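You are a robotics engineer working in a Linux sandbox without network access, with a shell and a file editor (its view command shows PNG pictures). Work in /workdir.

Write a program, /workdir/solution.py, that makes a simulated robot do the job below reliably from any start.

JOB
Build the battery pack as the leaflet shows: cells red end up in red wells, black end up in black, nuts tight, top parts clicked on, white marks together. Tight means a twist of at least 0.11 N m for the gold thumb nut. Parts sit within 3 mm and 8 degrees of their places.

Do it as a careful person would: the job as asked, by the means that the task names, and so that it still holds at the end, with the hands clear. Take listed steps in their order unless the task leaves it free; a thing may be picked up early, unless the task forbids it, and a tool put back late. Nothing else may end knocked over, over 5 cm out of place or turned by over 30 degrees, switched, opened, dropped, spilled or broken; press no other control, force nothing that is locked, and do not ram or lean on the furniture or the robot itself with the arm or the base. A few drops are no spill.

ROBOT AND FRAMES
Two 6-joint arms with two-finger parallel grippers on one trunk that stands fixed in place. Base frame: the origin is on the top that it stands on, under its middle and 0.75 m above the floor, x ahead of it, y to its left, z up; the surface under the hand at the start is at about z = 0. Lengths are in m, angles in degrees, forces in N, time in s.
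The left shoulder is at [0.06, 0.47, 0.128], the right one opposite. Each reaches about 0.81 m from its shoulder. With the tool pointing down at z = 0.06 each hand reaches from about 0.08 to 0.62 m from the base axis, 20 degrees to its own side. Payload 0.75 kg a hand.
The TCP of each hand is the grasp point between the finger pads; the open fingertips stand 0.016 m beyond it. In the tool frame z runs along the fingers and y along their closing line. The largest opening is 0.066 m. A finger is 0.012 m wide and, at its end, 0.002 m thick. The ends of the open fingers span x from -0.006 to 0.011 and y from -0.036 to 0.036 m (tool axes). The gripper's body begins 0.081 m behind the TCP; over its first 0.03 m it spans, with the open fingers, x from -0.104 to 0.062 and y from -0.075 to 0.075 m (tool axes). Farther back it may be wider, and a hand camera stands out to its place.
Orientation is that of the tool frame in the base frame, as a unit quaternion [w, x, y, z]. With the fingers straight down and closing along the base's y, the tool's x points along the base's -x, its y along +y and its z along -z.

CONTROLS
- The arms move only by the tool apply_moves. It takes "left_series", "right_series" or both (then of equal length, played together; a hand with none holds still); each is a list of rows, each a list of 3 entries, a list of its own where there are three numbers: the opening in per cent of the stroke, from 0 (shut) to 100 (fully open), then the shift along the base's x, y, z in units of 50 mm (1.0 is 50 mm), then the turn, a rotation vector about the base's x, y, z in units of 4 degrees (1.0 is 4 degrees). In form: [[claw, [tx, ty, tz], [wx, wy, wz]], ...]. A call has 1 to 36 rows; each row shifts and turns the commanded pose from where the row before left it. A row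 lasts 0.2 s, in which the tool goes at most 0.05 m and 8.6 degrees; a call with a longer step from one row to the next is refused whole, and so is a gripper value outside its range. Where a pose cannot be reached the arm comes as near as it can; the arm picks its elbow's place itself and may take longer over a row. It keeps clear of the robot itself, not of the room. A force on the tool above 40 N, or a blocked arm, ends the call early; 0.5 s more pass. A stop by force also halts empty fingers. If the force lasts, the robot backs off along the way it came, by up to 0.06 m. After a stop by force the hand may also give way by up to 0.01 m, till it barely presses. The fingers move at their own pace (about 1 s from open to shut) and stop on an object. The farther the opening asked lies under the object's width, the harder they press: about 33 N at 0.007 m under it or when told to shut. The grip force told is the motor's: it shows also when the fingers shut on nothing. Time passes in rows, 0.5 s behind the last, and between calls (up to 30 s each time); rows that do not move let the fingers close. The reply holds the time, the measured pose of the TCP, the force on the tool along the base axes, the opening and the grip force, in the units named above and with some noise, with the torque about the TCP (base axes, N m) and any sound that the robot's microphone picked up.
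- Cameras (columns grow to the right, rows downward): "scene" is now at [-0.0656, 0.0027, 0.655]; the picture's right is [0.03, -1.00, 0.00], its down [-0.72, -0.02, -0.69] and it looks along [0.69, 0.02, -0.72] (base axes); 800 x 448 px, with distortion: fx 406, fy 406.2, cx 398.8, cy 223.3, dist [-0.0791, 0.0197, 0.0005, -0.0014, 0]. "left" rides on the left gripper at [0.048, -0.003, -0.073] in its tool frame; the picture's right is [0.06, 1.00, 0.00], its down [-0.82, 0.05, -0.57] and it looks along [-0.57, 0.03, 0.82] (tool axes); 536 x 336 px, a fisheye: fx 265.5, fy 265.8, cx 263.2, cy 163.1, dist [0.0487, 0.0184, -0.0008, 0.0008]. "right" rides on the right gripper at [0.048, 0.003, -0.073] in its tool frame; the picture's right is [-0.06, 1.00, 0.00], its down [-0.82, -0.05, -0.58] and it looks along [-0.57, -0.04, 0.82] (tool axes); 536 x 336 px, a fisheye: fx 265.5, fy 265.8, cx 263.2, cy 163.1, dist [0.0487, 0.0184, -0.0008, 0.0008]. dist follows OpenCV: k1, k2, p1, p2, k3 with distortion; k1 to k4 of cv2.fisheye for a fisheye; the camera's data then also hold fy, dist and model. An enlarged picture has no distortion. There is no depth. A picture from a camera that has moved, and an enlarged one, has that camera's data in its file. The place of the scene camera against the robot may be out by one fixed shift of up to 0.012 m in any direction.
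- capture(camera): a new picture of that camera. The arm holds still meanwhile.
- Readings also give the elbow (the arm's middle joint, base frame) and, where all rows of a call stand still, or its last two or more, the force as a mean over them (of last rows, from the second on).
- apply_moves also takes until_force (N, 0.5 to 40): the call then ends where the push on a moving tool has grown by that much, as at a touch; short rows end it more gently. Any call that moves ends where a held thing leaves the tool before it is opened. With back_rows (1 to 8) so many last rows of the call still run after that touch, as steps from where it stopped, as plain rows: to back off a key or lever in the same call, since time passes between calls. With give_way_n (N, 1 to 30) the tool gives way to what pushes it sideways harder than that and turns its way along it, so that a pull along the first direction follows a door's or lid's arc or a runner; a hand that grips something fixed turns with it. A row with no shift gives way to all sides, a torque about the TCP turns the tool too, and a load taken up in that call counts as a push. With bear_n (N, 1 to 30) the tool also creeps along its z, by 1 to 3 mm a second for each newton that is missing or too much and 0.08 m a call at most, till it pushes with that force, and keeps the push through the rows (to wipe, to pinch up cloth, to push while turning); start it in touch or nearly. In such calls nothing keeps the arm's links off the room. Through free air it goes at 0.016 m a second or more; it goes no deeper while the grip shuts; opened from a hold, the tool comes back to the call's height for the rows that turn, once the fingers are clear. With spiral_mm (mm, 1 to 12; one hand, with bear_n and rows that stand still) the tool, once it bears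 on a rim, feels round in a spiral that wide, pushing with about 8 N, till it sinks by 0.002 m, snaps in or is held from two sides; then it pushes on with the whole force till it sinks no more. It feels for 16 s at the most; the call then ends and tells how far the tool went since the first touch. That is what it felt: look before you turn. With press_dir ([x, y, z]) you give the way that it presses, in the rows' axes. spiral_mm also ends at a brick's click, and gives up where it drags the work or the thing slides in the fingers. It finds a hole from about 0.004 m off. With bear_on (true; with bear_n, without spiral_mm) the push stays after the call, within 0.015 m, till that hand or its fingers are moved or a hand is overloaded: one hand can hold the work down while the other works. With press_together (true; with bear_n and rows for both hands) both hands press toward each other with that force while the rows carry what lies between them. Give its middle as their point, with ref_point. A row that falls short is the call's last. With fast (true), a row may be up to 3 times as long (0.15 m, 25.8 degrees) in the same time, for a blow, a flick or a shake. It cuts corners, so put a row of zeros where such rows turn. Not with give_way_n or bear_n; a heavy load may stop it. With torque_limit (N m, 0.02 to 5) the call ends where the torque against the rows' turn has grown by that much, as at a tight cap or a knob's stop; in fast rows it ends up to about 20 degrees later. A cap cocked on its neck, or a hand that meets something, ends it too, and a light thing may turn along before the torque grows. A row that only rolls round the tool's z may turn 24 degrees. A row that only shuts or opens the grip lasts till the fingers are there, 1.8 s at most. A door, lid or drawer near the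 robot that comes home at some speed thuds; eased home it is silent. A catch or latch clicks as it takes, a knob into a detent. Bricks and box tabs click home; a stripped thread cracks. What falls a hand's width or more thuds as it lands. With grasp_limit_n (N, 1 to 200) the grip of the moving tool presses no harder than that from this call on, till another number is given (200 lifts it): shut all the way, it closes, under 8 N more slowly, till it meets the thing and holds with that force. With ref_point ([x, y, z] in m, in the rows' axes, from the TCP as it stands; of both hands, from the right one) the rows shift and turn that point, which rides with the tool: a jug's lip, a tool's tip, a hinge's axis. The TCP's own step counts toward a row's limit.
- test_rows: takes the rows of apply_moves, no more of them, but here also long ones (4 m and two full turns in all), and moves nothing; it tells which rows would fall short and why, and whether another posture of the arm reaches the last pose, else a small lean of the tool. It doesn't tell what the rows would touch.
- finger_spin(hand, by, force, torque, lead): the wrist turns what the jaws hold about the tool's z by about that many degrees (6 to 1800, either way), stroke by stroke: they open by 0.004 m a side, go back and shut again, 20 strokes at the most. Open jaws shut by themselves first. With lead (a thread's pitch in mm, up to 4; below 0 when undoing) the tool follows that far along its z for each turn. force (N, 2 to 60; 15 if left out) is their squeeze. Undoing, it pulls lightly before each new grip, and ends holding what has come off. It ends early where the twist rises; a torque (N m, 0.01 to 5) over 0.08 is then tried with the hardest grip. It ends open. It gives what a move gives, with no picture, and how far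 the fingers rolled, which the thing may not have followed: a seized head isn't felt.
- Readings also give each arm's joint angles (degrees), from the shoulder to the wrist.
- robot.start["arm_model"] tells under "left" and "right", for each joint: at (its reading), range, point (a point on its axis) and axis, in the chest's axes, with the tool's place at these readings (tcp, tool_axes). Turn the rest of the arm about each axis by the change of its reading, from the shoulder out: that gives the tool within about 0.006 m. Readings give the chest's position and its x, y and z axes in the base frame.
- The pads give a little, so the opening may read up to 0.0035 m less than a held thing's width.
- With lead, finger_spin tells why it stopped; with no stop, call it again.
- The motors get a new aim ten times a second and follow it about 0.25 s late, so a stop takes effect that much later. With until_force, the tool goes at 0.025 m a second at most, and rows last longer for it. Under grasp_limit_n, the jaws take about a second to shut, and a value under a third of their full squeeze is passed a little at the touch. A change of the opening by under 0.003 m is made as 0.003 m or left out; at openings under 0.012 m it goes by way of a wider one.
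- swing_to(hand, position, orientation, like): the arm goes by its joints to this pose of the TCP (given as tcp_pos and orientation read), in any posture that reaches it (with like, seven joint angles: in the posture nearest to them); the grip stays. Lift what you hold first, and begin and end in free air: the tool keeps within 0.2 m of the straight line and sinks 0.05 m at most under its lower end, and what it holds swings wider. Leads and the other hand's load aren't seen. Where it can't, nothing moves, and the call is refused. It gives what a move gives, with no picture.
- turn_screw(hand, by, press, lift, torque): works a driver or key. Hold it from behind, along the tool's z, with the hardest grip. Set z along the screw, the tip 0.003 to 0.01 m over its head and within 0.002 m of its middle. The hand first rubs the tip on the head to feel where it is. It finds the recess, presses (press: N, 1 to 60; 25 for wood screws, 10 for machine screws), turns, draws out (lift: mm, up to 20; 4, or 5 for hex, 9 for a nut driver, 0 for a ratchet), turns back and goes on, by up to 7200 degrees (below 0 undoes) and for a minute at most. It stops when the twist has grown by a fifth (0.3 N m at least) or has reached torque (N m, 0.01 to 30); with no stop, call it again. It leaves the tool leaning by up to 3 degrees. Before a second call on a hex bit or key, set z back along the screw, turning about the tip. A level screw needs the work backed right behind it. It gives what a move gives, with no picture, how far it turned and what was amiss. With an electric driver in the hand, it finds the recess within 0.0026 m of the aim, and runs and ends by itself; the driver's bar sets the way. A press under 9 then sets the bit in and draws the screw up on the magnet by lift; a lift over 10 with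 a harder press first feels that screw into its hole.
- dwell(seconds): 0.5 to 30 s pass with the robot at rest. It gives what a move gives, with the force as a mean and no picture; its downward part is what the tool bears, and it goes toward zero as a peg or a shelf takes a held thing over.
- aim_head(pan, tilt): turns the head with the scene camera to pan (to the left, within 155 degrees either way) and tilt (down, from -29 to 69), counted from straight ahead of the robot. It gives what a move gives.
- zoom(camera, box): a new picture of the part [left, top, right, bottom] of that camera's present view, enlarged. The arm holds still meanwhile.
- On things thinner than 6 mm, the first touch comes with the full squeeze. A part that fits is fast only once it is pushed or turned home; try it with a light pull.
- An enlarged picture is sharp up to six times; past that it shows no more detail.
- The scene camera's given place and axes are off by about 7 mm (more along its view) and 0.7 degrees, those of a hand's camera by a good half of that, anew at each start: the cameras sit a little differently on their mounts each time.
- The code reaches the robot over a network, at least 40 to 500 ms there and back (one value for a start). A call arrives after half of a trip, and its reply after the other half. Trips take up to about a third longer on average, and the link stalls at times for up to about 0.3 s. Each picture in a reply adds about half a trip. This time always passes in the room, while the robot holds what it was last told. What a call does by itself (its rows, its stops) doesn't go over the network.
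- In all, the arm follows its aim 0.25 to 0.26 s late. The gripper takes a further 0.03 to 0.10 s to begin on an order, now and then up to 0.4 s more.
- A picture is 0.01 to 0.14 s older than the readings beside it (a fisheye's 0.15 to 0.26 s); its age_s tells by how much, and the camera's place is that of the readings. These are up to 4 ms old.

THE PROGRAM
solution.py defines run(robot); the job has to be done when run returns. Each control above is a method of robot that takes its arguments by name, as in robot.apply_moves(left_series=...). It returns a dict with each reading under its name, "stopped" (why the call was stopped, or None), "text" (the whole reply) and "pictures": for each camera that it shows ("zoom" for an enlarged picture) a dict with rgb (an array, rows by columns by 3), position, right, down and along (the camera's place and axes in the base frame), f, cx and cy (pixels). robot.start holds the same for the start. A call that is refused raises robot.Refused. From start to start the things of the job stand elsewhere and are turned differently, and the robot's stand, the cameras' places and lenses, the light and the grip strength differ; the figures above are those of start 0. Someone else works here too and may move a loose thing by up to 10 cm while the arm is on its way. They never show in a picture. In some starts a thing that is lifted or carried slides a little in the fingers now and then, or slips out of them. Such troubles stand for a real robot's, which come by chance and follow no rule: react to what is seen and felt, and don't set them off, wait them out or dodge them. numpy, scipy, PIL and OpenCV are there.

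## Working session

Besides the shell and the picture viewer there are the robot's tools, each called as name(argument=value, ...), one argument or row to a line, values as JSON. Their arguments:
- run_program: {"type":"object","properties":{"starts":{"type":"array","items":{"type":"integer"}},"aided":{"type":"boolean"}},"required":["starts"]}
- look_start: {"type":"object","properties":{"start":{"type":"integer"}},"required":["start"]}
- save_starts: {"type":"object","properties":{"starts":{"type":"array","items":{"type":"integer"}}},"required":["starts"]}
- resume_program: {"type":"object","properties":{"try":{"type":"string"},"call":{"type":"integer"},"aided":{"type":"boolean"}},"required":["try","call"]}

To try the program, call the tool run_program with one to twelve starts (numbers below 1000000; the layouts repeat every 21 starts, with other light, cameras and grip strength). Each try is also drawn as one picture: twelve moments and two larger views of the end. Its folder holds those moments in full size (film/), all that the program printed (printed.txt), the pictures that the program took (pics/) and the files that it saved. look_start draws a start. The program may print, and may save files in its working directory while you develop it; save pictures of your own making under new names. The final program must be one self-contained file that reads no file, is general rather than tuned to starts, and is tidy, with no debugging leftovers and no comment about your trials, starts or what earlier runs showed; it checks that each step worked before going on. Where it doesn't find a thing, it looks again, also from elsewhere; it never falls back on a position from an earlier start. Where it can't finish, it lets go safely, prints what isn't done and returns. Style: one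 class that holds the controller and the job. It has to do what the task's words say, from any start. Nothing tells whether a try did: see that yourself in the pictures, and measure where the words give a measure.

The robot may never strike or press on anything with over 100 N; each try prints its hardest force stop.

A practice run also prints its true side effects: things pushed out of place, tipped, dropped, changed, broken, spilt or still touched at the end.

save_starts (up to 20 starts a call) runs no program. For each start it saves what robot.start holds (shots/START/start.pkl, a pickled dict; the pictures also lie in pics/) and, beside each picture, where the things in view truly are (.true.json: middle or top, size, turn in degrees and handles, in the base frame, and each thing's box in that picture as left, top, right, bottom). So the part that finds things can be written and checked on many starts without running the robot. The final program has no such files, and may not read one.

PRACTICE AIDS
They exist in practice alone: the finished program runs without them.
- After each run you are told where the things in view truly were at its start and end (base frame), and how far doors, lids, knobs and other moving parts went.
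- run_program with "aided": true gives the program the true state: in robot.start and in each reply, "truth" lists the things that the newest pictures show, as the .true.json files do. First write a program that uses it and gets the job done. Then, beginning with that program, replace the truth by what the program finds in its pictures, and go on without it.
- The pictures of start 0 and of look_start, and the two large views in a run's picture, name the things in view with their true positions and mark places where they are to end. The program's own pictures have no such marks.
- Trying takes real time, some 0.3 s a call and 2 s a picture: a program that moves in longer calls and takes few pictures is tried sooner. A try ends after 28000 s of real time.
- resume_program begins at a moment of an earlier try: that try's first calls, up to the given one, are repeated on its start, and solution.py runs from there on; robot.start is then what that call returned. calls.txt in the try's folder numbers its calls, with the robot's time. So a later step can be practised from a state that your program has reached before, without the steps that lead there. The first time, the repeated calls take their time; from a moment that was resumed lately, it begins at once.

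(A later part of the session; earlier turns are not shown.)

View /workdir/v/m0.png

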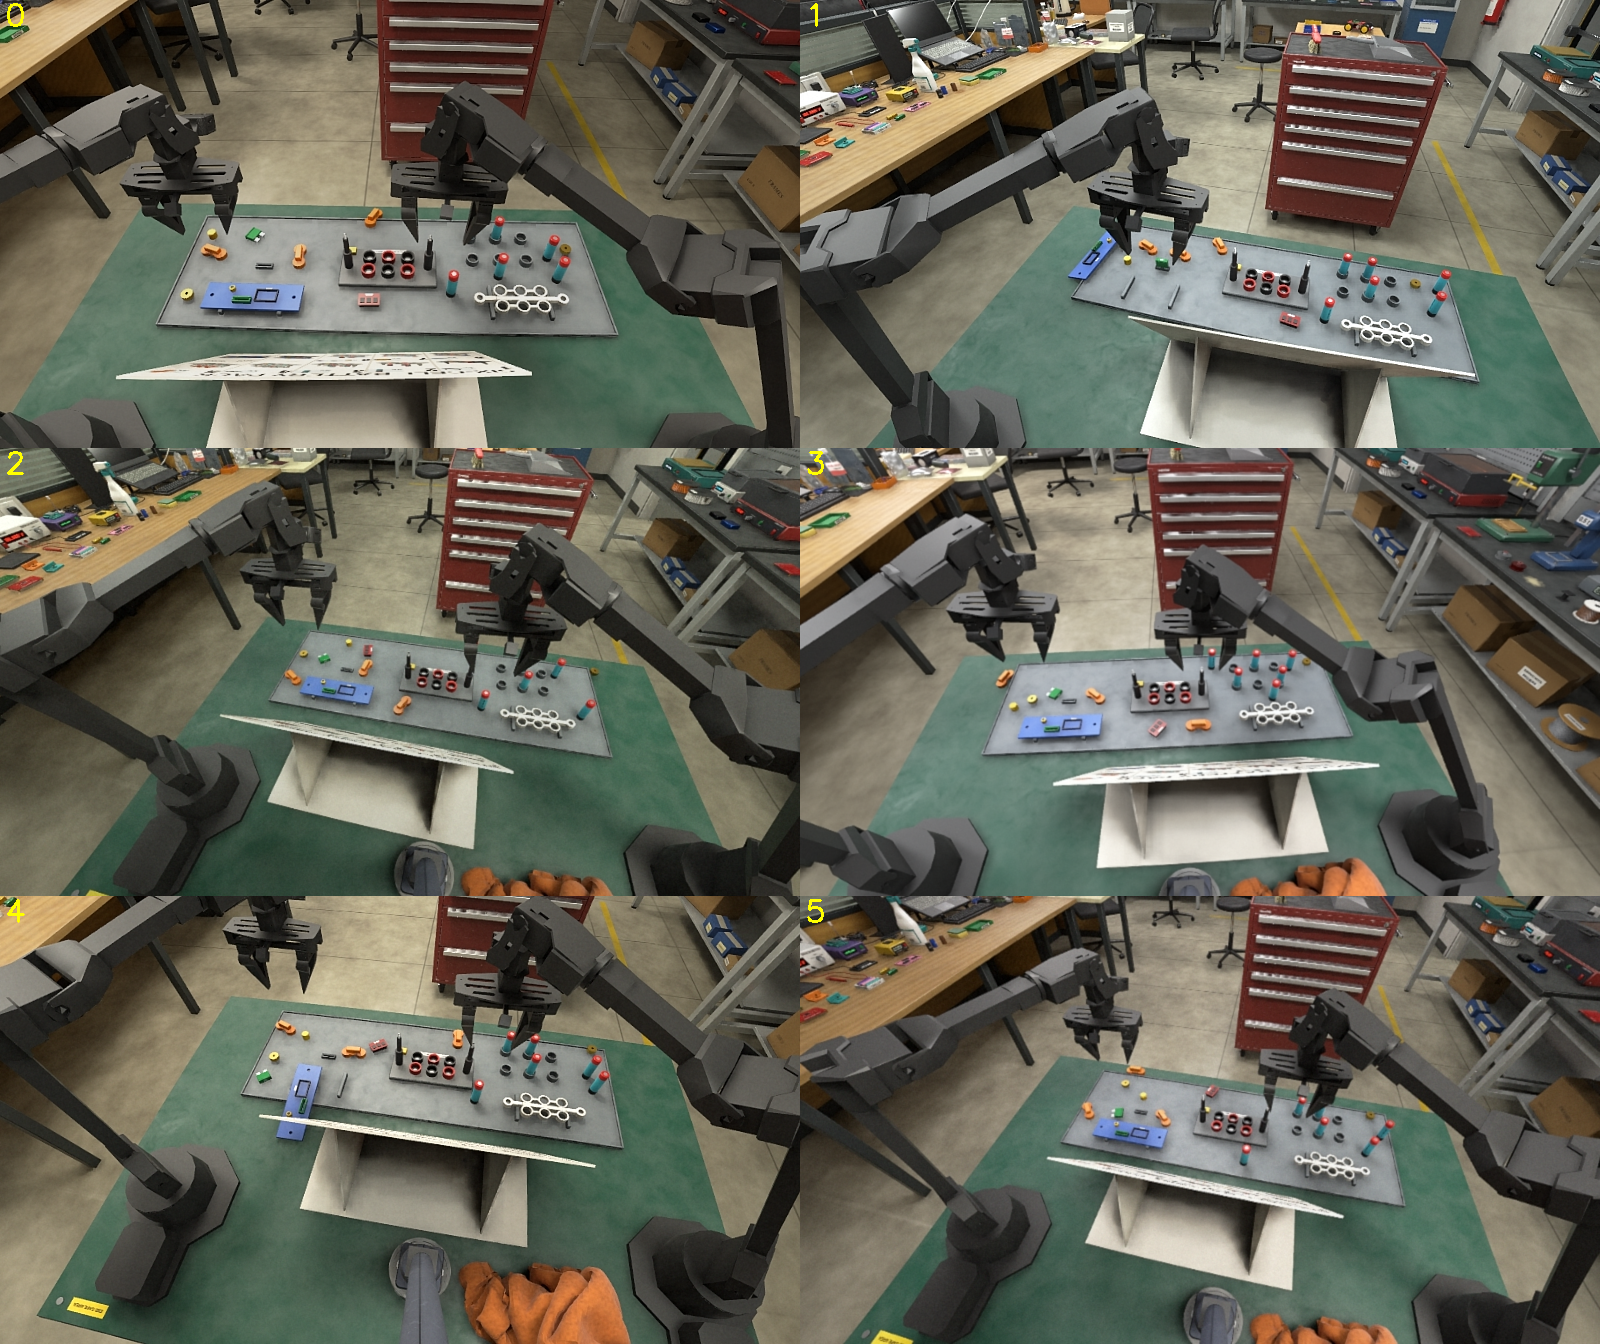

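View /workdir/v/m6.png

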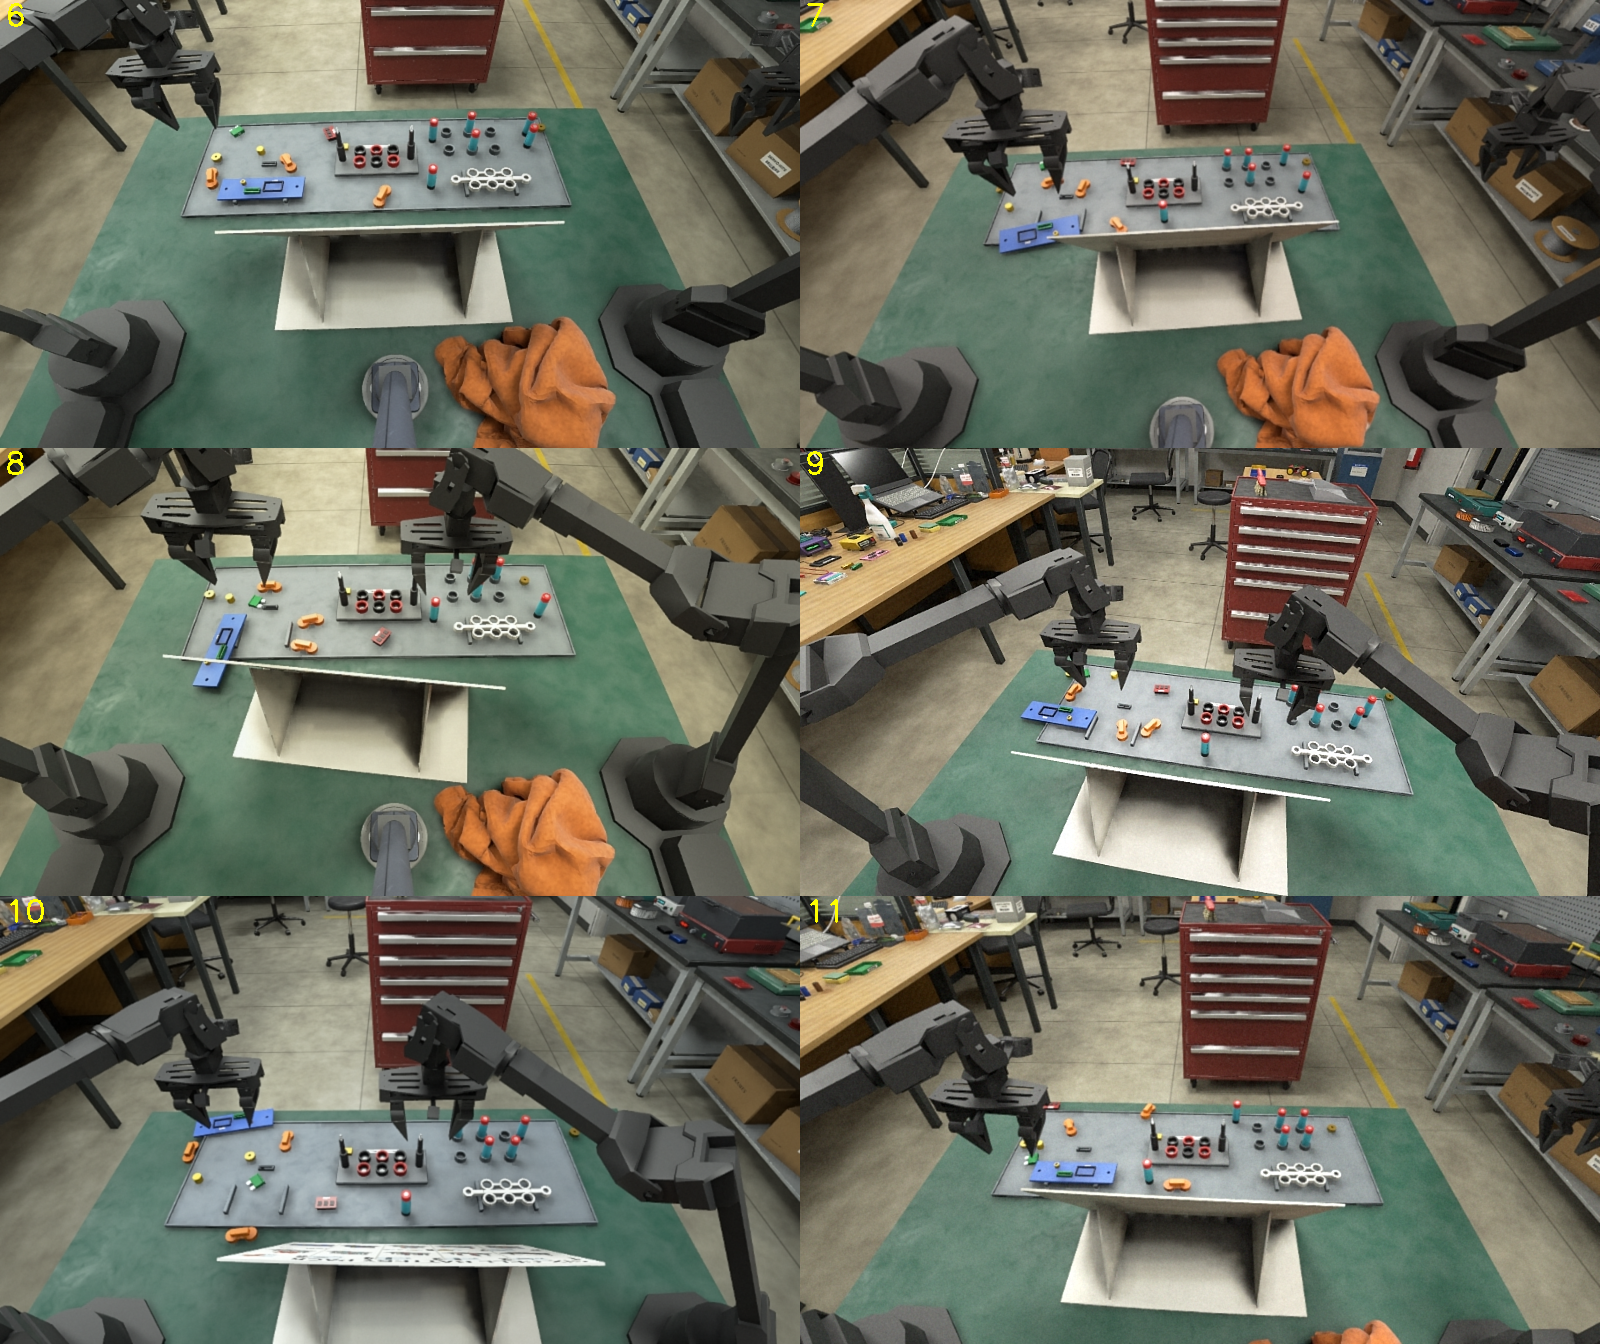

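```bash
cd /workdir; cat > tr.py <<'E'
import json,sys
def things(i):
    out={}
    for c in ['scene','left','right']:
        for t in json.load(open(f'shots/{i}/pics/000_{c}.true.json'))['things']:
            out[(t['name'],tuple(t['centre']))]=t
    return list(out.values())
if __name__=='__main__':
    from collections import defaultdict
    D=defaultdict(list)
    for i in range(20):
        for t in things(i): D[t['name']].append((i,t))
    for n in D:
        print(n, {tuple(t['size']) for i,t in D[n]})
        cur=None;s=''
        for i,t in D[n]:
            if i!=cur: s+=f'\n {i}:';cur=i
            s+=' (%d,%d,%d y%d t%d)'%(*[round(1000*x) for x in t['centre']],t['yaw'],t['tilt'])
        print(s)
E
python3 tr.py
```

```text
pack cell {(0.018, 0.018, 0.065)}

 0: (525,-140,38 y90 t0) (525,-195,38 y90 t0) (476,-297,38 y104 t0) (386,-91,38 y46 t0) (428,-188,38 y61 t0) (422,-304,38 y133 t0)
 1: (625,-140,38 y90 t0) (625,-195,38 y90 t0) (622,-354,38 y45 t0) (480,-100,38 y-65 t0) (565,-195,38 y90 t0) (552,-330,38 y-171 t0)
 2: (551,-56,38 y-21 t0) (525,-195,38 y90 t0) (528,-286,38 y-76 t0) (383,-88,38 y-92 t0) (465,-195,38 y90 t0) (401,-335,38 y137 t0)
 3: (536,-81,38 y-66 t0) (525,-195,38 y90 t0) (519,-289,38 y-52 t0) (465,-140,38 y90 t0) (422,-224,38 y84 t0) (465,-250,38 y90 t0)
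 4: (525,-140,38 y90 t0) (525,-195,38 y90 t0) (484,-331,38 y127 t0) (369,-72,38 y124 t0) (465,-195,38 y90 t0) (441,-341,38 y132 t0)
 5: (525,-140,38 y90 t0) (525,-195,38 y90 t0) (491,-360,38 y-116 t0) (341,-13,38 y16 t0) (465,-195,38 y90 t0) (429,-313,38 y-148 t0)
 6: (554,-104,38 y-170 t0) (575,-195,38 y90 t0) (571,-339,38 y-14 t0) (412,-89,38 y40 t0) (515,-195,38 y90 t0) (530,-333,38 y-174 t0)
 7: (625,-140,38 y90 t0) (625,-195,38 y90 t0) (635,-300,38 y167 t0) (451,29,38 y-19 t0) (565,-195,38 y90 t0) (530,-327,38 y51 t0)
 8: (603,-65,38 y145 t0) (575,-195,38 y90 t0) (575,-250,38 y90 t0) (450,-91,38 y-49 t0) (515,-195,38 y90 t0) (462,-331,38 y1 t0)
 9: (575,-140,38 y90 t0) (575,-195,38 y90 t0) (564,-327,38 y12 t0) (387,59,38 y-54 t0) (515,-195,38 y90 t0) (521,-290,38 y-177 t0)
 10: (525,-140,38 y90 t0) (525,-195,38 y90 t0) (525,-286,38 y-44 t0) (332,-18,38 y-26 t0) (465,-195,38 y90 t0) (465,-250,38 y90 t0)
 11: (652,-87,38 y-45 t0) (625,-195,38 y90 t0) (625,-250,38 y90 t0) (451,112,38 y171 t0) (565,-195,38 y90 t0) (565,-250,38 y90 t0)
 12: (575,-102,38 y179 t0) (575,-195,38 y90 t0) (554,-292,38 y-170 t0) (397,48,38 y-123 t0) (515,-195,38 y90 t0) (513,-339,38 y76 t0)
 13: (556,-92,38 y-23 t0) (575,-195,38 y90 t0) (550,-323,38 y43 t0) (515,-140,38 y90 t0) (515,-195,38 y90 t0) (505,-307,38 y-147 t0)
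 14: (484,-91,38 y-162 t0) (525,-195,38 y90 t0) (525,-250,38 y90 t0) (346,70,38 y-160 t0) (428,-219,38 y-62 t0) (465,-250,38 y90 t0)
 15: (546,-75,38 y-3 t0) (525,-195,38 y90 t0) (551,-286,38 y145 t0) (465,-140,38 y90 t0) (465,-195,38 y90 t0) (456,-319,38 y131 t0)
 16: (552,-19,38 y-130 t0) (525,-195,38 y90 t0) (525,-250,38 y90 t0) (364,-18,38 y-99 t0) (377,-102,38 y156 t0) (426,-338,38 y73 t0)
 17: (508,-98,38 y168 t0) (525,-195,38 y90 t0) (525,-250,38 y90 t0) (349,72,38 y-167 t0) (465,-195,38 y90 t0) (435,-317,38 y146 t0)
 18: (525,-140,38 y90 t0) (525,-195,38 y90 t0) (551,-291,38 y-38 t0) (425,-148,38 y-128 t0) (420,-224,38 y8 t0) (446,-314,38 y-89 t0)
 19: (597,-63,38 y-85 t0) (575,-195,38 y90 t0) (552,-327,38 y-118 t0) (405,95,38 y128 t0) (515,-195,38 y90 t0) (515,-250,38 y90 t0)
cell spacer frame {(0.177, 0.059, 0.01)}

 0: (365,-220,22 y90 t0)
 1: (465,-220,22 y90 t0)
 2: (365,-220,22 y90 t0)
 3: (365,-220,22 y90 t0)
 4: (365,-220,22 y90 t0)
 5: (365,-220,22 y90 t0)
 6: (415,-220,22 y90 t0)
 7: (465,-220,22 y90 t0)
 8: (415,-220,22 y90 t0)
 9: (415,-220,22 y90 t0)
 10: (365,-220,22 y90 t0)
 11: (465,-220,22 y90 t0)
 12: (415,-220,22 y90 t0)
 13: (415,-220,22 y90 t0)
 14: (365,-220,22 y90 t0)
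 15: (365,-220,22 y90 t0)
 16: (365,-220,22 y90 t0)
 17: (365,-220,22 y90 t0)
 18: (365,-220,22 y90 t0)
 19: (415,-220,22 y90 t0)
cell link {(0.025, 0.058, 0.022)}

 0: (466,213,16 y-84 t0) (580,68,15 y-112 t9) (471,395,16 y162 t0)
 1: (648,163,16 y125 t0) (593,252,16 y163 t0) (597,339,16 y-26 t0)
 2: (455,230,16 y82 t0) (351,106,16 y66 t0) (383,416,16 y-32 t0)
 3: (351,-35,16 y-1 t0) (451,216,16 y139 t0) (527,469,11 y-109 t0)
 4: (547,-22,16 y92 t0) (459,222,16 y4 t0) (515,416,16 y157 t0)
 5: (598,350,11 y-178 t0) (431,214,16 y133 t0) (412,422,16 y-54 t0)
 6: (385,18,16 y66 t0) (489,235,16 y121 t0) (451,405,16 y-75 t0)
 7: (435,137,16 y-55 t0) (564,240,16 y-102 t0) (592,325,16 y22 t0)
 8: (445,181,16 y16 t0) (376,187,16 y-13 t0) (552,293,16 y0 t0)
 9: (433,195,16 y-119 t0) (416,261,16 y-71 t0) (512,426,16 y82 t0)
 10: (284,292,11 y-172 t0) (515,250,16 y90 t0) (487,466,11 y-87 t0)
 11: (438,50,16 y2 t0) (680,143,15 y-106 t9) (612,333,16 y117 t0)
 12: (383,96,16 y-101 t0) (610,160,16 y-1 t0) (565,310,16 y90 t0)
 13: (400,77,16 y155 t0) (596,211,16 y-63 t0) (610,333,16 y178 t0)
 14: (439,178,16 y24 t0) (541,219,16 y123 t0) (453,412,16 y26 t0)
 15: (341,138,16 y-40 t0) (493,255,16 y-65 t0) (579,321,15 y-64 t9)
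 16: (515,190,16 y90 t0) (532,265,16 y76 t0) (333,285,16 y77 t0)
 17: (580,175,15 y84 t9) (580,263,15 y-94 t9) (545,400,16 y-100 t0)
 18: (546,59,16 y-23 t0) (345,174,16 y44 t0) (558,449,15 y-171 t9)
 19: (393,50,16 y-97 t0) (529,272,16 y51 t0) (560,334,16 y-94 t0)
pack cover {(0.184, 0.056, 0.015)}

 0: (360,280,25 y90 t0)
 1: (547,455,17 y-7 t14)
 2: (360,280,25 y90 t0)
 3: (360,280,25 y90 t0)
 4: (301,305,20 y-178 t8)
 5: (360,280,25 y90 t0)
 6: (410,280,25 y90 t0)
 7: (417,318,22 y-80 t15)
 8: (371,363,21 y173 t7)
 9: (432,430,19 y-94 t4)
 10: (574,389,18 y-78 t0)
 11: (460,280,25 y90 t0)
 12: (421,406,20 y86 t4)
 13: (410,280,25 y90 t0)
 14: (344,289,25 y110 t0)
 15: (360,280,25 y90 t0)
 16: (506,436,17 y-121 t3)
 17: (335,343,24 y-17 t9)
 18: (412,433,16 y-167 t5)
 19: (522,455,17 y149 t8)
gold thumb nut {(0.022, 0.022, 0.014)}

 0: (495,-339,12 y-142 t0) (363,410,12 y16 t0)
 1: (629,-306,12 y114 t0) (587,401,12 y-133 t0)
 2: (566,-404,7 y150 t0) (470,421,12 y-8 t0)
 3: (535,-343,12 y-45 t0) (446,371,12 y86 t0)
 4: (567,-353,12 y159 t0) (414,408,12 y5 t0)
 5: (559,-342,12 y16 t0) (530,357,12 y169 t0)
 6: (585,-379,12 y-71 t0) (511,408,12 y-63 t0)
 7: (633,-366,12 y167 t0) (575,459,9 y125 t22)
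 8: (565,-320,12 y90 t0) (528,430,12 y39 t0)
 9: (639,-410,7 y20 t0)
 10: (535,-419,7 y-34 t0) (467,321,12 y-104 t0)
 11: (624,-329,12 y18 t0) (547,425,12 y-85 t0)
 12: (622,462,7 y74 t0)
 13: (609,-333,12 y121 t0) (492,396,12 y120 t0)
 14: (569,-357,12 y57 t0) (542,433,12 y7 t0)
 15: (543,-330,12 y170 t0) (407,440,12 y68 t0)
 16: (533,-339,12 y-64 t0) (438,339,12 y-46 t0)
 17: (528,-317,12 y138 t0) (382,409,12 y-148 t0)
 18: (552,-335,12 y-68 t0) (333,292,12 y84 t0)
 19: (590,-461,7 y-19 t0) (612,282,12 y169 t0)
balance module {(0.04, 0.025, 0.012)}

 0: (363,63,11 y92 t0)
 1: (457,-29,11 y80 t0)
 2: (520,241,11 y10 t0)
 3: (347,59,11 y-39 t0)
 4: (489,168,11 y125 t0)
 5: (555,103,11 y159 t0)
 6: (580,144,11 y21 t0)
 7: (656,129,11 y-95 t0)
 8: (398,24,11 y145 t0)
 9: (561,199,11 y-84 t0)
 10: (349,138,11 y92 t0)
 11: (699,408,6 y-87 t0)
 12: (383,-26,11 y79 t0)
 13: (498,219,11 y-24 t0)
 14: (549,-29,11 y-178 t0)
 15: (593,-33,6 y86 t0)
 16: (440,200,11 y90 t0)
 17: (440,200,11 y90 t0)
 18: (425,193,11 y-124 t0)
 19: (428,257,11 y-40 t0)
green plug-in fuse {(0.03, 0.01, 0.031)}

 0: (522,320,10 y157 t88)
 1: (540,280,21 y90 t0)
 2: (470,360,10 y-49 t88)
 3: (467,324,10 y-27 t88)
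 4: (358,416,10 y-49 t88)
 5: (423,341,10 y15 t88)
 6: (606,384,10 y-46 t88)
 7: (663,360,11 y-68 t93)
 8: (506,314,10 y161 t88)
 9: (585,430,11 y32 t93)
 10: (402,294,10 y41 t88)
 11: (503,395,10 y14 t88)
 12: (519,391,10 y-37 t88)
 13: (588,412,10 y-30 t88)
 14: (538,296,10 y-47 t88)
 15: (556,377,10 y-23 t88)
 16: (530,318,10 y-10 t88)
 17: (534,472,5 y-11 t88)
 18: (414,278,10 y-161 t88)
 19: (368,307,11 y77 t93)
yellow dust cap {(0.018, 0.018, 0.016)}

 0: (519,414,13 y89 t0)
 1: (539,370,13 y-99 t0)
 2: (541,306,13 y123 t0)
 3: (426,412,13 y-81 t0)
 4: (495,355,13 y-31 t0)
 5: (494,290,13 y167 t0)
 6: (530,306,13 y74 t0)
 7: (508,416,13 y147 t0)
 8: (516,379,13 y147 t0)
 9: (592,342,13 y6 t0)
 10: (409,419,13 y-110 t0)
 11: (547,389,13 y73 t0)
 12: (507,336,13 y-2 t0)
 13: (501,337,13 y-116 t0)
 14: (538,360,13 y68 t0)
 15: (446,394,13 y41 t0)
 16: (368,401,13 y46 t0)
 17: (486,403,13 y-154 t0)
 18: (472,356,13 y4 t0)
 19: (440,303,13 y-7 t0)
battery pack leaflet {(0.42, 0.193, 0.265)}

 9: (224,90,133 y90 t0)
 12: (213,95,133 y85 t0)
```

```bash
cd /workdir; cat > solution.py <<'E'
import numpy as np, cv2
from scipy.spatial.transform import Rotation as Rot
def q2R(q): return Rot.from_quat([q[1],q[2],q[3],q[0]]).as_matrix()
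def R2q(R):
    q=Rot.from_matrix(R).as_quat(); return [float(q[3]),float(q[0]),float(q[1]),float(q[2])]
DOWN=np.diag([-1.,1,-1])
def Rz(a): return Rot.from_euler('z',a,degrees=True).as_matrix()
def Ry(a): return Rot.from_euler('y',a,degrees=True).as_matrix()
def run(robot):
    st=robot.start
    def go(hand,p,R,g=100):
        nonlocal st
        p0=np.array(st[hand+'_tcp_pos']);R0=q2R(st[hand+'_orientation'])
        d=np.array(p)-p0; w=Rot.from_matrix(R@R0.T).as_rotvec(degrees=True)
        n=int(max(1,np.ceil(np.linalg.norm(d)/0.04),np.ceil(np.linalg.norm(w)/8)))
        st=robot.apply_moves(**{hand+'_series':[[g,list(d/n/0.05),list(w/n/4)]]*n})
        print(st['text']); print(list(st['pictures']))
    go('right',[0.3,-0.6,0.25],DOWN)
    go('left',[0.35,0.55,0.25],DOWN)
    r=robot.aim_head(pan=0,tilt=50); print(r['text'])
    robot.capture(camera='scene')
    r=robot.zoom(camera='scene',box=[320,190,460,290]); print(r['text']); print({k:v for k,v in r['pictures']['zoom'].items() if k!='rgb'})
    robot.zoom(camera='scene',box=[170,230,320,314])
    robot.zoom(camera='scene',box=[170,170,320,254])
    robot.zoom(camera='scene',box=[440,170,590,300])
    go('left',[0.40,0.2,0.25],Rz(90)@DOWN)
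    go('left',[0.40,0.09,0.22],Rz(180)@Ry(-30)@DOWN)
    robot.capture(camera='left')
    r=robot.zoom(camera='left',box=[100,0,436,210]); print(r['text'])
    go('left',[0.36,0.09,0.16],Rz(180)@Ry(-30)@DOWN)
    robot.capture(camera='left')
    r=robot.zoom(camera='left',box=[100,0,436,210]); print(r['text'])
E
```

```text
(no output)
```

run_program(
  starts=[0],
)

```text
start 0: the program ran to its end; ended at 13 s after 15 calls; force stops 0; side effects: none; picture: runs/003_start0/film.png
truly, at the start (base frame, m): pack cell middle [0.525, -0.14, 0.038], turned 90.0 degrees; pack cell middle [0.525, -0.195, 0.038], turned 90.0 degrees; pack cell middle [0.476, -0.297, 0.038], turned 104.0 degrees; pack cell middle [0.386, -0.091, 0.038], turned 46.0 degrees; pack cell middle [0.428, -0.188, 0.038], turned 61.0 degrees; pack cell middle [0.422, -0.304, 0.038], turned 133.0 degrees; cell spacer frame middle [0.365, -0.22, 0.022], turned 90.0 degrees; cell link middle [0.466, 0.213, 0.016], turned -84.0 degrees; cell link middle [0.58, 0.068, 0.015], turned -112.0 degrees; cell link middle [0.471, 0.395, 0.016], turned 162.0 degrees; pack cover middle [0.36, 0.28, 0.025], turned 90.0 degrees; gold thumb nut middle [0.495, -0.339, 0.012], turned -142.0 degrees; gold thumb nut middle [0.363, 0.41, 0.012], turned 16.0 degrees; balance module middle [0.363, 0.063, 0.011], turned 92.0 degrees; green plug-in fuse middle [0.522, 0.32, 0.01], turned 157.0 degrees; yellow dust cap middle [0.519, 0.414, 0.013], turned 89.0 degrees
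truly, at the end (base frame, m): pack cell middle [0.525, -0.14, 0.038], turned 90.0 degrees; pack cell middle [0.525, -0.195, 0.038], turned 90.0 degrees; pack cell middle [0.476, -0.297, 0.038], turned 104.0 degrees; pack cell middle [0.386, -0.091, 0.038], turned 46.0 degrees; pack cell middle [0.428, -0.188, 0.038], turned 61.0 degrees; pack cell middle [0.422, -0.304, 0.038], turned 133.0 degrees; cell spacer frame middle [0.365, -0.22, 0.022], turned 90.0 degrees; cell link middle [0.466, 0.213, 0.016], turned -84.0 degrees; cell link middle [0.58, 0.068, 0.015], turned -112.0 degrees; cell link middle [0.471, 0.395, 0.016], turned 162.0 degrees; pack cover middle [0.36, 0.28, 0.025], turned 90.0 degrees; gold thumb nut middle [0.495, -0.339, 0.012], turned -142.0 degrees; gold thumb nut middle [0.363, 0.41, 0.012], turned 16.0 degrees; balance module middle [0.363, 0.063, 0.011], turned 92.0 degrees; green plug-in fuse middle [0.522, 0.32, 0.01], turned 157.0 degrees; yellow dust cap middle [0.519, 0.414, 0.013], turned 89.0 degrees
0.6, 0.2525]
right_orientation: [0.001, 0.0, 1.0, 0.011]
right_wrist_force: [-5.0, 2.7, -4.6]
right_moment: [-0.16, -0.19, -0.04]
right_opening: 0.066
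right_gripper_force: 0.1
right_joint angles: [-29.6, -16.2, 0.0, 102.5, 1.1, 94.3, -29.6]
right_elbow: [0.0372, -0.4569, 0.4328]
left joints allow a turn about the tool's z of: [300.0, -40.0]
chest position: [-0.0, 0.0001, 0.1279]
chest axes: [[1.0, 0.0, 0.0], [0.0, 1.0, 0.0], [0.0, 0.0, 1.0]]
head pan, tilt: [-0.1, 50.0]
[]
t: 11.5
left_tcp_pos: [0.4008, 0.1536, 0.2362]
left_orientation: [-0.012, 0.891, -0.433, -0.132]
left_wrist_force: [-18.3, 16.9, -11.2]
left_moment: [-0.17, -0.31, 0.04]
left_opening: 0.066
left_gripper_force: 0.2
left_joint angles: [41.7, 39.1, 0.0, 30.2, 3.4, 125.5, 171.5]
left_elbow: [0.2361, 0.3131, 0.323]
left hand out of reach, approached as far as the arm can: row 6 (row 6: joint 5 at its end (1 is at the shoulder); short by 0.008 m and 6.0 degrees)
right_tcp_pos: [0.2975, -0.6004, 0.2525]
right_orientation: [0.001, 0.0, 1.0, 0.011]
right_wrist_force: [-3.2, 3.5, -3.9]
right_moment: [-0.16, -0.16, -0.04]
right_opening: 0.066
right_gripper_force: 0.0
right_joint angles: [-29.6, -16.2, 0.0, 102.5, 1.1, 94.3, -29.6]
right_elbow: [0.0372, -0.4569, 0.4328]
left joints allow a turn about the tool's z of: [340.0, 0.0]
chest position: [-0.0, 0.0001, 0.1279]
chest axes: [[1.0, 0.0, 0.0], [0.0, 1.0, 0.0], [0.0, 0.0, 1.0]]
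head pan, tilt: [-0.1, 50.0]
[]
1.25 times; it has an f, cx and cy of its own
t: 12.4
left_tcp_pos: [0.3993, 0.1508, 0.2331]
left_orientation: [-0.008, 0.895, -0.424, -0.137]
left_wrist_force: [-6.3, 6.4, -2.2]
left_moment: [-0.04, -0.14, -0.19]
left_opening: 0.066
left_gripper_force: 0.0
left_joint angles: [41.8, 39.6, 0.0, 30.2, 4.3, 125.5, 173.1]
left_elbow: [0.2371, 0.3119, 0.321]
left hand out of reach, approached as far as the arm can: row 1 (row 1: joint 5, 6 at its end (1 is at the shoulder); short by 0.009 m and 4.0 degrees)
right_tcp_pos: [0.2975, -0.6004, 0.2526]
right_orientation: [0.002, 0.0, 1.0, 0.01]
right_wrist_force: [-3.2, 3.3, -3.8]
right_moment: [-0.19, -0.11, -0.04]
right_opening: 0.066
right_gripper_force: 0.0
right_joint angles: [-29.6, -16.2, 0.0, 102.5, 1.1, 94.3, -29.6]
right_elbow: [0.0372, -0.4569, 0.4328]
left joints allow a turn about the tool's z of: [350.0, 0.0]
chest position: [-0.0, 0.0001, 0.1279]
chest axes: [[1.0, 0.0, 0.0], [0.0, 1.0, 0.0], [0.0, 0.0, 1.0]]
head pan, tilt: [-0.1, 50.0]
[]
1.25 times; it has an f, cx and cy of its own
```

```bash
cd /workdir; ls -la runs/003_start0 runs/003_start0/pics runs/003_start0/film; cat runs/003_start0/calls.txt | cut -c1-250; head -c 7000 runs/003_start0/printed.txt
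```

```text
runs/003_start0:
total 1264
drwxr-xr-x 4 agent agent    4096 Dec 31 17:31 .
drwxr-xr-x 4 agent agent    4096 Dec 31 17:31 ..
-rw-r--r-- 1 agent agent     255 Jan  1  1970 calls.txt
drwxr-xr-x 2 agent agent    4096 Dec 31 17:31 film
-rw-r--r-- 1 agent agent 1257923 Jan  1  1970 film.png
drwxr-xr-x 2 agent agent    4096 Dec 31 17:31 pics
-rw-r--r-- 1 agent agent    5472 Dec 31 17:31 printed.txt
-rw-r--r-- 1 agent agent    1674 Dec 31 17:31 solution.py

runs/003_start0/film:
total 3348
drwxr-xr-x 2 agent agent   4096 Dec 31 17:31 .
drwxr-xr-x 4 agent agent   4096 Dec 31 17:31 ..
-rw-r--r-- 1 agent agent 295828 Jan  1  1970 00_0s.png
-rw-r--r-- 1 agent agent 295828 Jan  1  1970 01_0s.png
-rw-r--r-- 1 agent agent 280985 Jan  1  1970 02_5s.png
-rw-r--r-- 1 agent agent 280985 Jan  1  1970 03_5s.png
-rw-r--r-- 1 agent agent 280985 Jan  1  1970 04_5s.png
-rw-r--r-- 1 agent agent 279810 Jan  1  1970 05_6s.png
-rw-r--r-- 1 agent agent 279810 Jan  1  1970 06_6s.png
-rw-r--r-- 1 agent agent 276939 Jan  1  1970 07_12s.png
-rw-r--r-- 1 agent agent 276939 Jan  1  1970 08_12s.png
-rw-r--r-- 1 agent agent 276939 Jan  1  1970 09_12s.png
-rw-r--r-- 1 agent agent 284922 Jan  1  1970 10_13s.png
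-rw-r--r-- 1 agent agent 284922 Jan  1  1970 11_13s.png

runs/003_start0/pics:
total 4528
drwxr-xr-x 2 agent agent   4096 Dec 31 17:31 .
drwxr-xr-x 4 agent agent   4096 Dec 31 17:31 ..
-rw-r--r-- 1 agent agent    271 Jan  1  1970 000_left.json
-rw-r--r-- 1 agent agent 231811 Jan  1  1970 000_left.png
-rw-r--r-- 1 agent agent    276 Jan  1  1970 000_right.json
-rw-r--r-- 1 agent agent 271342 Jan  1  1970 000_right.png
-rw-r--r-- 1 agent agent    277 Jan  1  1970 000_scene.json
-rw-r--r-- 1 agent agent 518418 Jan  1  1970 000_scene.png
-rw-r--r-- 1 agent agent    276 Jan  1  1970 005_scene.json
-rw-r--r-- 1 agent agent 494064 Jan  1  1970 005_scene.png
-rw-r--r-- 1 agent agent    198 Jan  1  1970 006_zoom.json
-rw-r--r-- 1 agent agent 441305 Jan  1  1970 006_zoom.png
-rw-r--r-- 1 agent agent    199 Jan  1  1970 007_zoom.json
-rw-r--r-- 1 agent agent 416595 Jan  1  1970 007_zoom.png
-rw-r--r-- 1 agent agent    199 Jan  1  1970 008_zoom.json
-rw-r--r-- 1 agent agent 419326 Jan  1  1970 008_zoom.png
-rw-r--r-- 1 agent agent    196 Jan  1  1970 009_zoom.json
-rw-r--r-- 1 agent agent 459464 Jan  1  1970 009_zoom.png
-rw-r--r-- 1 agent agent    277 Jan  1  1970 013_left.json
-rw-r--r-- 1 agent agent 258831 Jan  1  1970 013_left.png
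-rw-r--r-- 1 agent agent    199 Jan  1  1970 014_zoom.json
-rw-r--r-- 1 agent agent 385381 Jan  1  1970 014_zoom.png
-rw-r--r-- 1 agent agent    275 Jan  1  1970 016_left.json
-rw-r--r-- 1 agent agent 264227 Jan  1  1970 016_left.png
-rw-r--r-- 1 agent agent    198 Jan  1  1970 017_zoom.json
-rw-r--r-- 1 agent agent 391972 Jan  1  1970 017_zoom.png
1 3.4 s apply_moves
2 5.3 s apply_moves
3 6.4 s aim_head
4 6.5 s capture
5 6.5 s zoom
6 6.6 s zoom
7 6.7 s zoom
8 6.8 s zoom
9 9.8 s apply_moves
10 11.5 s apply_moves
11 11.6 s capture
12 11.7 s zoom
13 12.4 s apply_moves
14 12.5 s capture
15 12.5 s zoom
t: 3.4
left_tcp_pos: [0.3527, 0.3022, 0.2232]
left_orientation: [-0.005, 0.001, 1.0, 0.004]
left_wrist_force: [3.5, -1.4, 1.8]
left_moment: [0.05, 0.27, 0.03]
left_opening: 0.066
left_gripper_force: 0.0
left_joint angles: [29.9, -3.7, 0.0, 95.3, -0.1, 89.2, 29.7]
left_elbow: [0.0949, 0.45, 0.4309]
right_tcp_pos: [0.2966, -0.5999, 0.2514]
right_orientation: [0.0, 0.0, 1.0, 0.011]
right_wrist_force: [-7.2, 4.5, -7.1]
right_moment: [-0.28, -0.29, -0.01]
right_opening: 0.066
right_gripper_force: 0.0
right_joint angles: [-29.6, -16.3, 0.0, 102.8, 1.0, 94.2, -29.5]
right_elbow: [0.0361, -0.4572, 0.4331]
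right joints allow a turn about the tool's z of: [200.0, -140.0]
chest position: [-0.0, 0.0001, 0.1279]
chest axes: [[1.0, 0.0, 0.0], [0.0, 1.0, 0.0], [0.0, 0.0, 1.0]]
head pan, tilt: [1.7, 46.1]
[]
t: 5.3
left_tcp_pos: [0.3499, 0.5481, 0.2491]
left_orientation: [-0.003, 0.0, 1.0, -0.004]
left_wrist_force: [-8.9, -2.5, -7.6]
left_moment: [0.16, -0.26, 0.0]
left_opening: 0.066
left_gripper_force: 0.0
left_joint angles: [-15.2, -10.8, 0.0, 97.9, 0.2, 93.3, -15.2]
left_elbow: [0.062, 0.4708, 0.434]
right_tcp_pos: [0.2971, -0.5999, 0.2518]
right_orientation: [0.001, 0.0, 1.0, 0.011]
right_wrist_force: [-6.9, 3.9, -6.5]
right_moment: [-0.25, -0.23, 0.0]
right_opening: 0.066
right_gripper_force: 0.1
right_joint angles: [-29.6, -16.3, 0.0, 102.7, 1.1, 94.2, -29.6]
right_elbow: [0.0372, -0.4569, 0.4328]
left joints allow a turn about the tool's z of: [160.0, -190.0]
chest position: [-0.0, 0.0001, 0.1279]
chest axes: [[1.0, 0.0, 0.0], [0.0, 1.0, 0.0], [0.0, 0.0, 1.0]]
head pan, tilt: [1.7, 46.1]
[]
t: 6.4
left_tcp_pos: [0.3499, 0.5485, 0.2493]
left_orientation: [-0.003, 0.0, 1.0, -0.004]
left_wrist_force: [-8.3, -2.5, -5.9]
left_moment: [0.16, -0.19, 0.01]
left_opening: 0.066
left_gripper_force: 0.1
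left_joint angles: [-15.3, -10.8, 0.0, 97.9, 0.3, 93.4, -15.4]
left_elbow: [0.062, 0.4708, 0.434]
right_tcp_pos: [0.2971, -0.5999, 0.2521]
right_orientation: [0.001, 0.0, 1.0, 0.011]
right_wrist_force: [-5.3, 3.6, -5.2]
right_moment: [-0.23, -0.2, -0.04]
right_opening: 0.066
right_gripper_force: 0.0
right_joint angles: [-29.6, -16.3, 0.0, 102.6, 1.1, 94.2, -29.6]
right_elbow: [0.0372, -0.4569, 0.4328]
chest position: [-0.0, 0.0001, 0.1279]
chest axes: [[1.0, 0.0, 0.0], [0.0, 1.0, 0.0], [0.0, 0.0, 1.0]]
head pan, tilt: [-0.1, 50.0]
4.46 times; it has an f, cx and cy of its own
{'position': array([-7.010e-02, -1.000e-04,  6.487e-01]), 'right': array([-0.0013, -1.    ,  0.    ]), 'down': array([-0.7664,  0.001 , -0.6424]), 'along': array([ 0.6424, -0.0008, -0.7664]), 'f': 1812.6, 'cx': 439.3, 'cy': 148.9, 'age_s': 0.078}
t: 9.8
left_tcp_pos: [0.3996, 0.2038, 0.2485]
left_orientation: [0.006, -0.706, 0.708, 0.014]
left_wrist_force: [-12.1, 9.5, -8.3]
left_moment: [-0.08, -0.34, 0.0]
left_opening: 0.066
left_gripper_force: 0.0
left_joint angles: [38.5, 16.2, 0.0, 64.5, -0.8, 100.9, 128.1]
left_elbow: [0.17, 0.382, 0.4]
right_tcp_pos: [0.2974, -0.6, 0.2525]
right_orientation: [0.001, 0.0, 1.0, 0.011]
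right_wrist_force: [-5.0, 2.7, -4.6]
right_moment: [-0.16, -0.19, -0.04]
right_opening: 0.066
right_gripper_force: 0.1
right_joint angles: [-29.6, -16.2, 0.0, 102.5, 1.1, 94.3, -29.6]
right_elbow: [0.0372, -0.4569, 0.4328]
left joints allow a turn about the tool's z of: [300.0, -40.0]
chest position: [-0.0, 0.0001, 0.1279]
chest axes: [[1.0, 0.0, 0.0], [0.0, 1.0, 0.0], [0.0, 0.0, 1.0]]
head pan, tilt: [-0.1, 50.0]
[]
t: 11.5
left_tcp_pos: [0.4008, 0.1536, 0.2362]
left_orientation: [-0.012, 0.891, -0.433, -0.132]
left_wrist_force: [-18.3, 16.9, -11.2]
left_moment: [-0.17, -0.31, 0.04]
left_opening: 0.066
left_gripper_force: 0.2
left_joint angles: [41.7, 39.1, 0.0, 30.2, 3.4, 125.5, 171.5]
left_elbow: [0.2361, 0.3131, 0.323]
left hand out of reach, approached as far as the arm can: row 6 (row 6: joint 5 at its end (1 is at the shoulder); short by 0.008 m and 6.0 degrees)
right_tcp_pos: [0.2975, -0.6004, 0.2525]
right_orientation: [0.001, 0.0, 1.0, 0.011]
right_wrist_force: [-3.2, 3.5, -3.9]
right_moment: [-0.16, -0.16, -0.04]
right_opening: 0.066
right_gripper_force: 0.0
right_joint angles: [-29.6, -16.2, 0.0, 102.5, 1.1, 94.3, -29.6]
right_elbow: [0.0372, -0.4569, 0.4328]
left joints allow a turn about the tool's z of: [340.0, 0.0]
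chest position: [-0.0, 0.0001, 0.1279]
chest axes: [[1.0, 0.0, 0.0], [0.0, 1.0, 0.0], [0.0, 0.0, 1.0]]
head pan, tilt: [-0.1, 50.0]
[]
1.25 times; it has an f, cx and cy of its own
t: 12.4
left_tcp_pos: [0.3993, 0.1508, 0.2331]
left_orientation: [-0.008, 0.895, -0.424, -0.137]
left_wrist_force: [-6.3, 6.4, -2.2]
left_moment: [-0.04, -0.14, -0.19]
left_opening: 0.066
left_gripper_force: 0.0
left_joint angles: [41.8, 39.6, 0.0, 30.2, 4.3, 125.5, 173.1]
left_elbow: [0.2371, 0.3119, 0.321]
left hand out of reach, approached as far as the arm can: row 1 (row 1: joint 5, 6 at its end (1 is at the shoulder); short by 0.009 m and 4.0 degrees)
right_tcp_pos: [0.2975, -0.6004, 0.2526]
right_orientation: [0.002, 0.0, 1.0, 0.01]
right_wrist_force: [-3.2, 3.3, -3.8]
right_moment: [-0.19, -0.11, -0.04]
right_opening: 0.066
right_gripper_force: 0.0
right_joint angles: [-29.6, -16.2, 0.0, 102.5, 1.1, 94.3, -29.6]
right_elbow: [0.0372, -0.4569, 0.4328]
left joints allow a turn about the tool's z of: [350.0, 0.0]
chest position: [-0.0, 0.0001, 0.1279]
chest axes: [[1.0, 0.0, 0.0], [0.0, 1.0, 0.0], [0.0, 0.0, 1.0]]
head pan, tilt: [-0.1, 50.0]
[]
1.25 times; it has an f, cx and cy of its own
```

View /workdir/runs/003_start0/film.png

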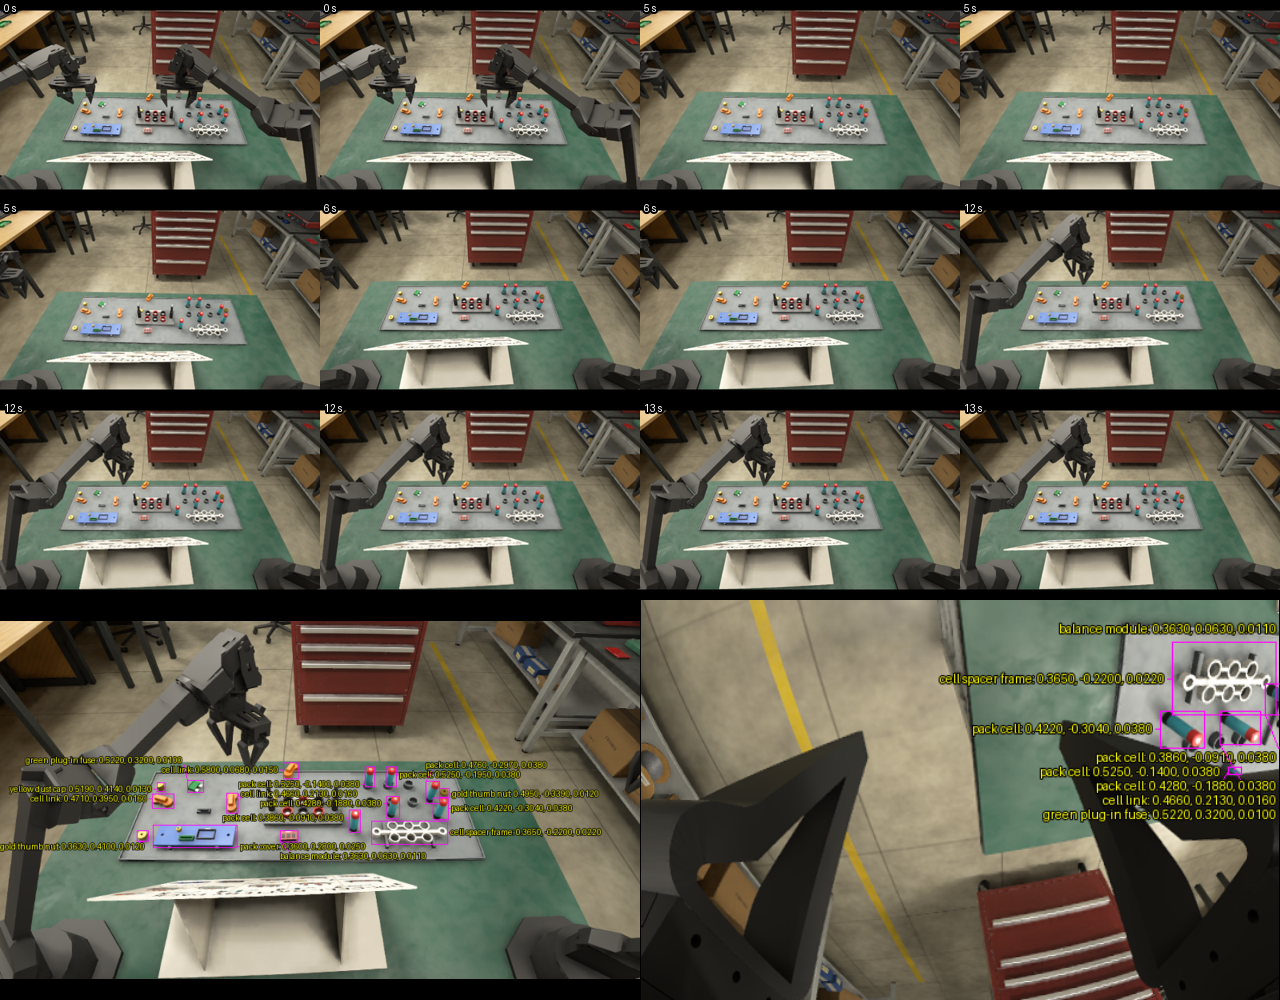

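```bash
cd /workdir; cat > mont.py <<'E'
import sys,cv2,numpy as np
def mont(files,out,cols=2,scale=1.0):
    ims=[cv2.imread(f) if isinstance(f,str) else f for f in files]
    ims=[cv2.resize(i,None,fx=scale,fy=scale,interpolation=cv2.INTER_AREA if scale<1 else cv2.INTER_CUBIC) if scale!=1 else i.copy() for i in ims]
    for f,i in zip(files,ims):
        if isinstance(f,str): cv2.putText(i,f.split('/')[-1][:-4],(3,14),0,0.5,(0,255,255),1)
    h=max(i.shape[0] for i in ims);w=max(i.shape[1] for i in ims)
    rows=(len(ims)+cols-1)//cols
    M=np.zeros((rows*h,cols*w,3),np.uint8)
    for k,i in enumerate(ims): M[k//cols*h:k//cols*h+i.shape[0],k%cols*w:k%cols*w+i.shape[1]]=i
    cv2.imwrite(out,M); print(M.shape)
if __name__=='__main__':
    mont(sys.argv[4:],sys.argv[1],int(sys.argv[2]),float(sys.argv[3]))
E
P=runs/003_start0/pics; python3 mont.py v/a.png 2 1 $P/006_zoom.png $P/007_zoom.png $P/008_zoom.png $P/009_zoom.png $P/016_left.png $P/017_zoom.png; cat $P/00[6-9]_zoom.json $P/017_zoom.json; file $P/*zoom.png
```

```text
(1608, 1600, 3)
{"position": [-0.0701, -0.0001, 0.6487], "right": [-0.0013, -1.0, 0.0], "down": [-0.7664, 0.001, -0.6424], "along": [0.6424, -0.0008, -0.7664], "f": 1812.6, "cx": 439.3, "cy": 148.9, "age_s": 0.078}{"position": [-0.0701, -0.0001, 0.6487], "right": [-0.0013, -1.0, 0.0], "down": [-0.7664, 0.001, -0.6424], "along": [0.6424, -0.0008, -0.7664], "f": 2086.7, "cx": 1205.7, "cy": -32.4, "age_s": 0.081}{"position": [-0.0701, -0.0001, 0.6487], "right": [-0.0013, -1.0, 0.0], "down": [-0.7664, 0.001, -0.6424], "along": [0.6424, -0.0008, -0.7664], "f": 2092.6, "cx": 1206.9, "cy": 284.0, "age_s": 0.072}{"position": [-0.0701, -0.0001, 0.6487], "right": [-0.0013, -1.0, 0.0], "down": [-0.7664, 0.001, -0.6424], "along": [0.6424, -0.0008, -0.7664], "f":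 1370.8, "cx": 0.3, "cy": 183.7, "age_s": 0.095}{"position": [0.4478, 0.107, 0.2911], "right": [-0.7248, -0.6836, 0.086], "down": [-0.3933, 0.5129, 0.763], "along": [-0.5657, 0.5192, -0.6406], "f": 331.5, "cx": 258.0, "cy": 365.2, "age_s": 0.236}bash: file: command not found
```

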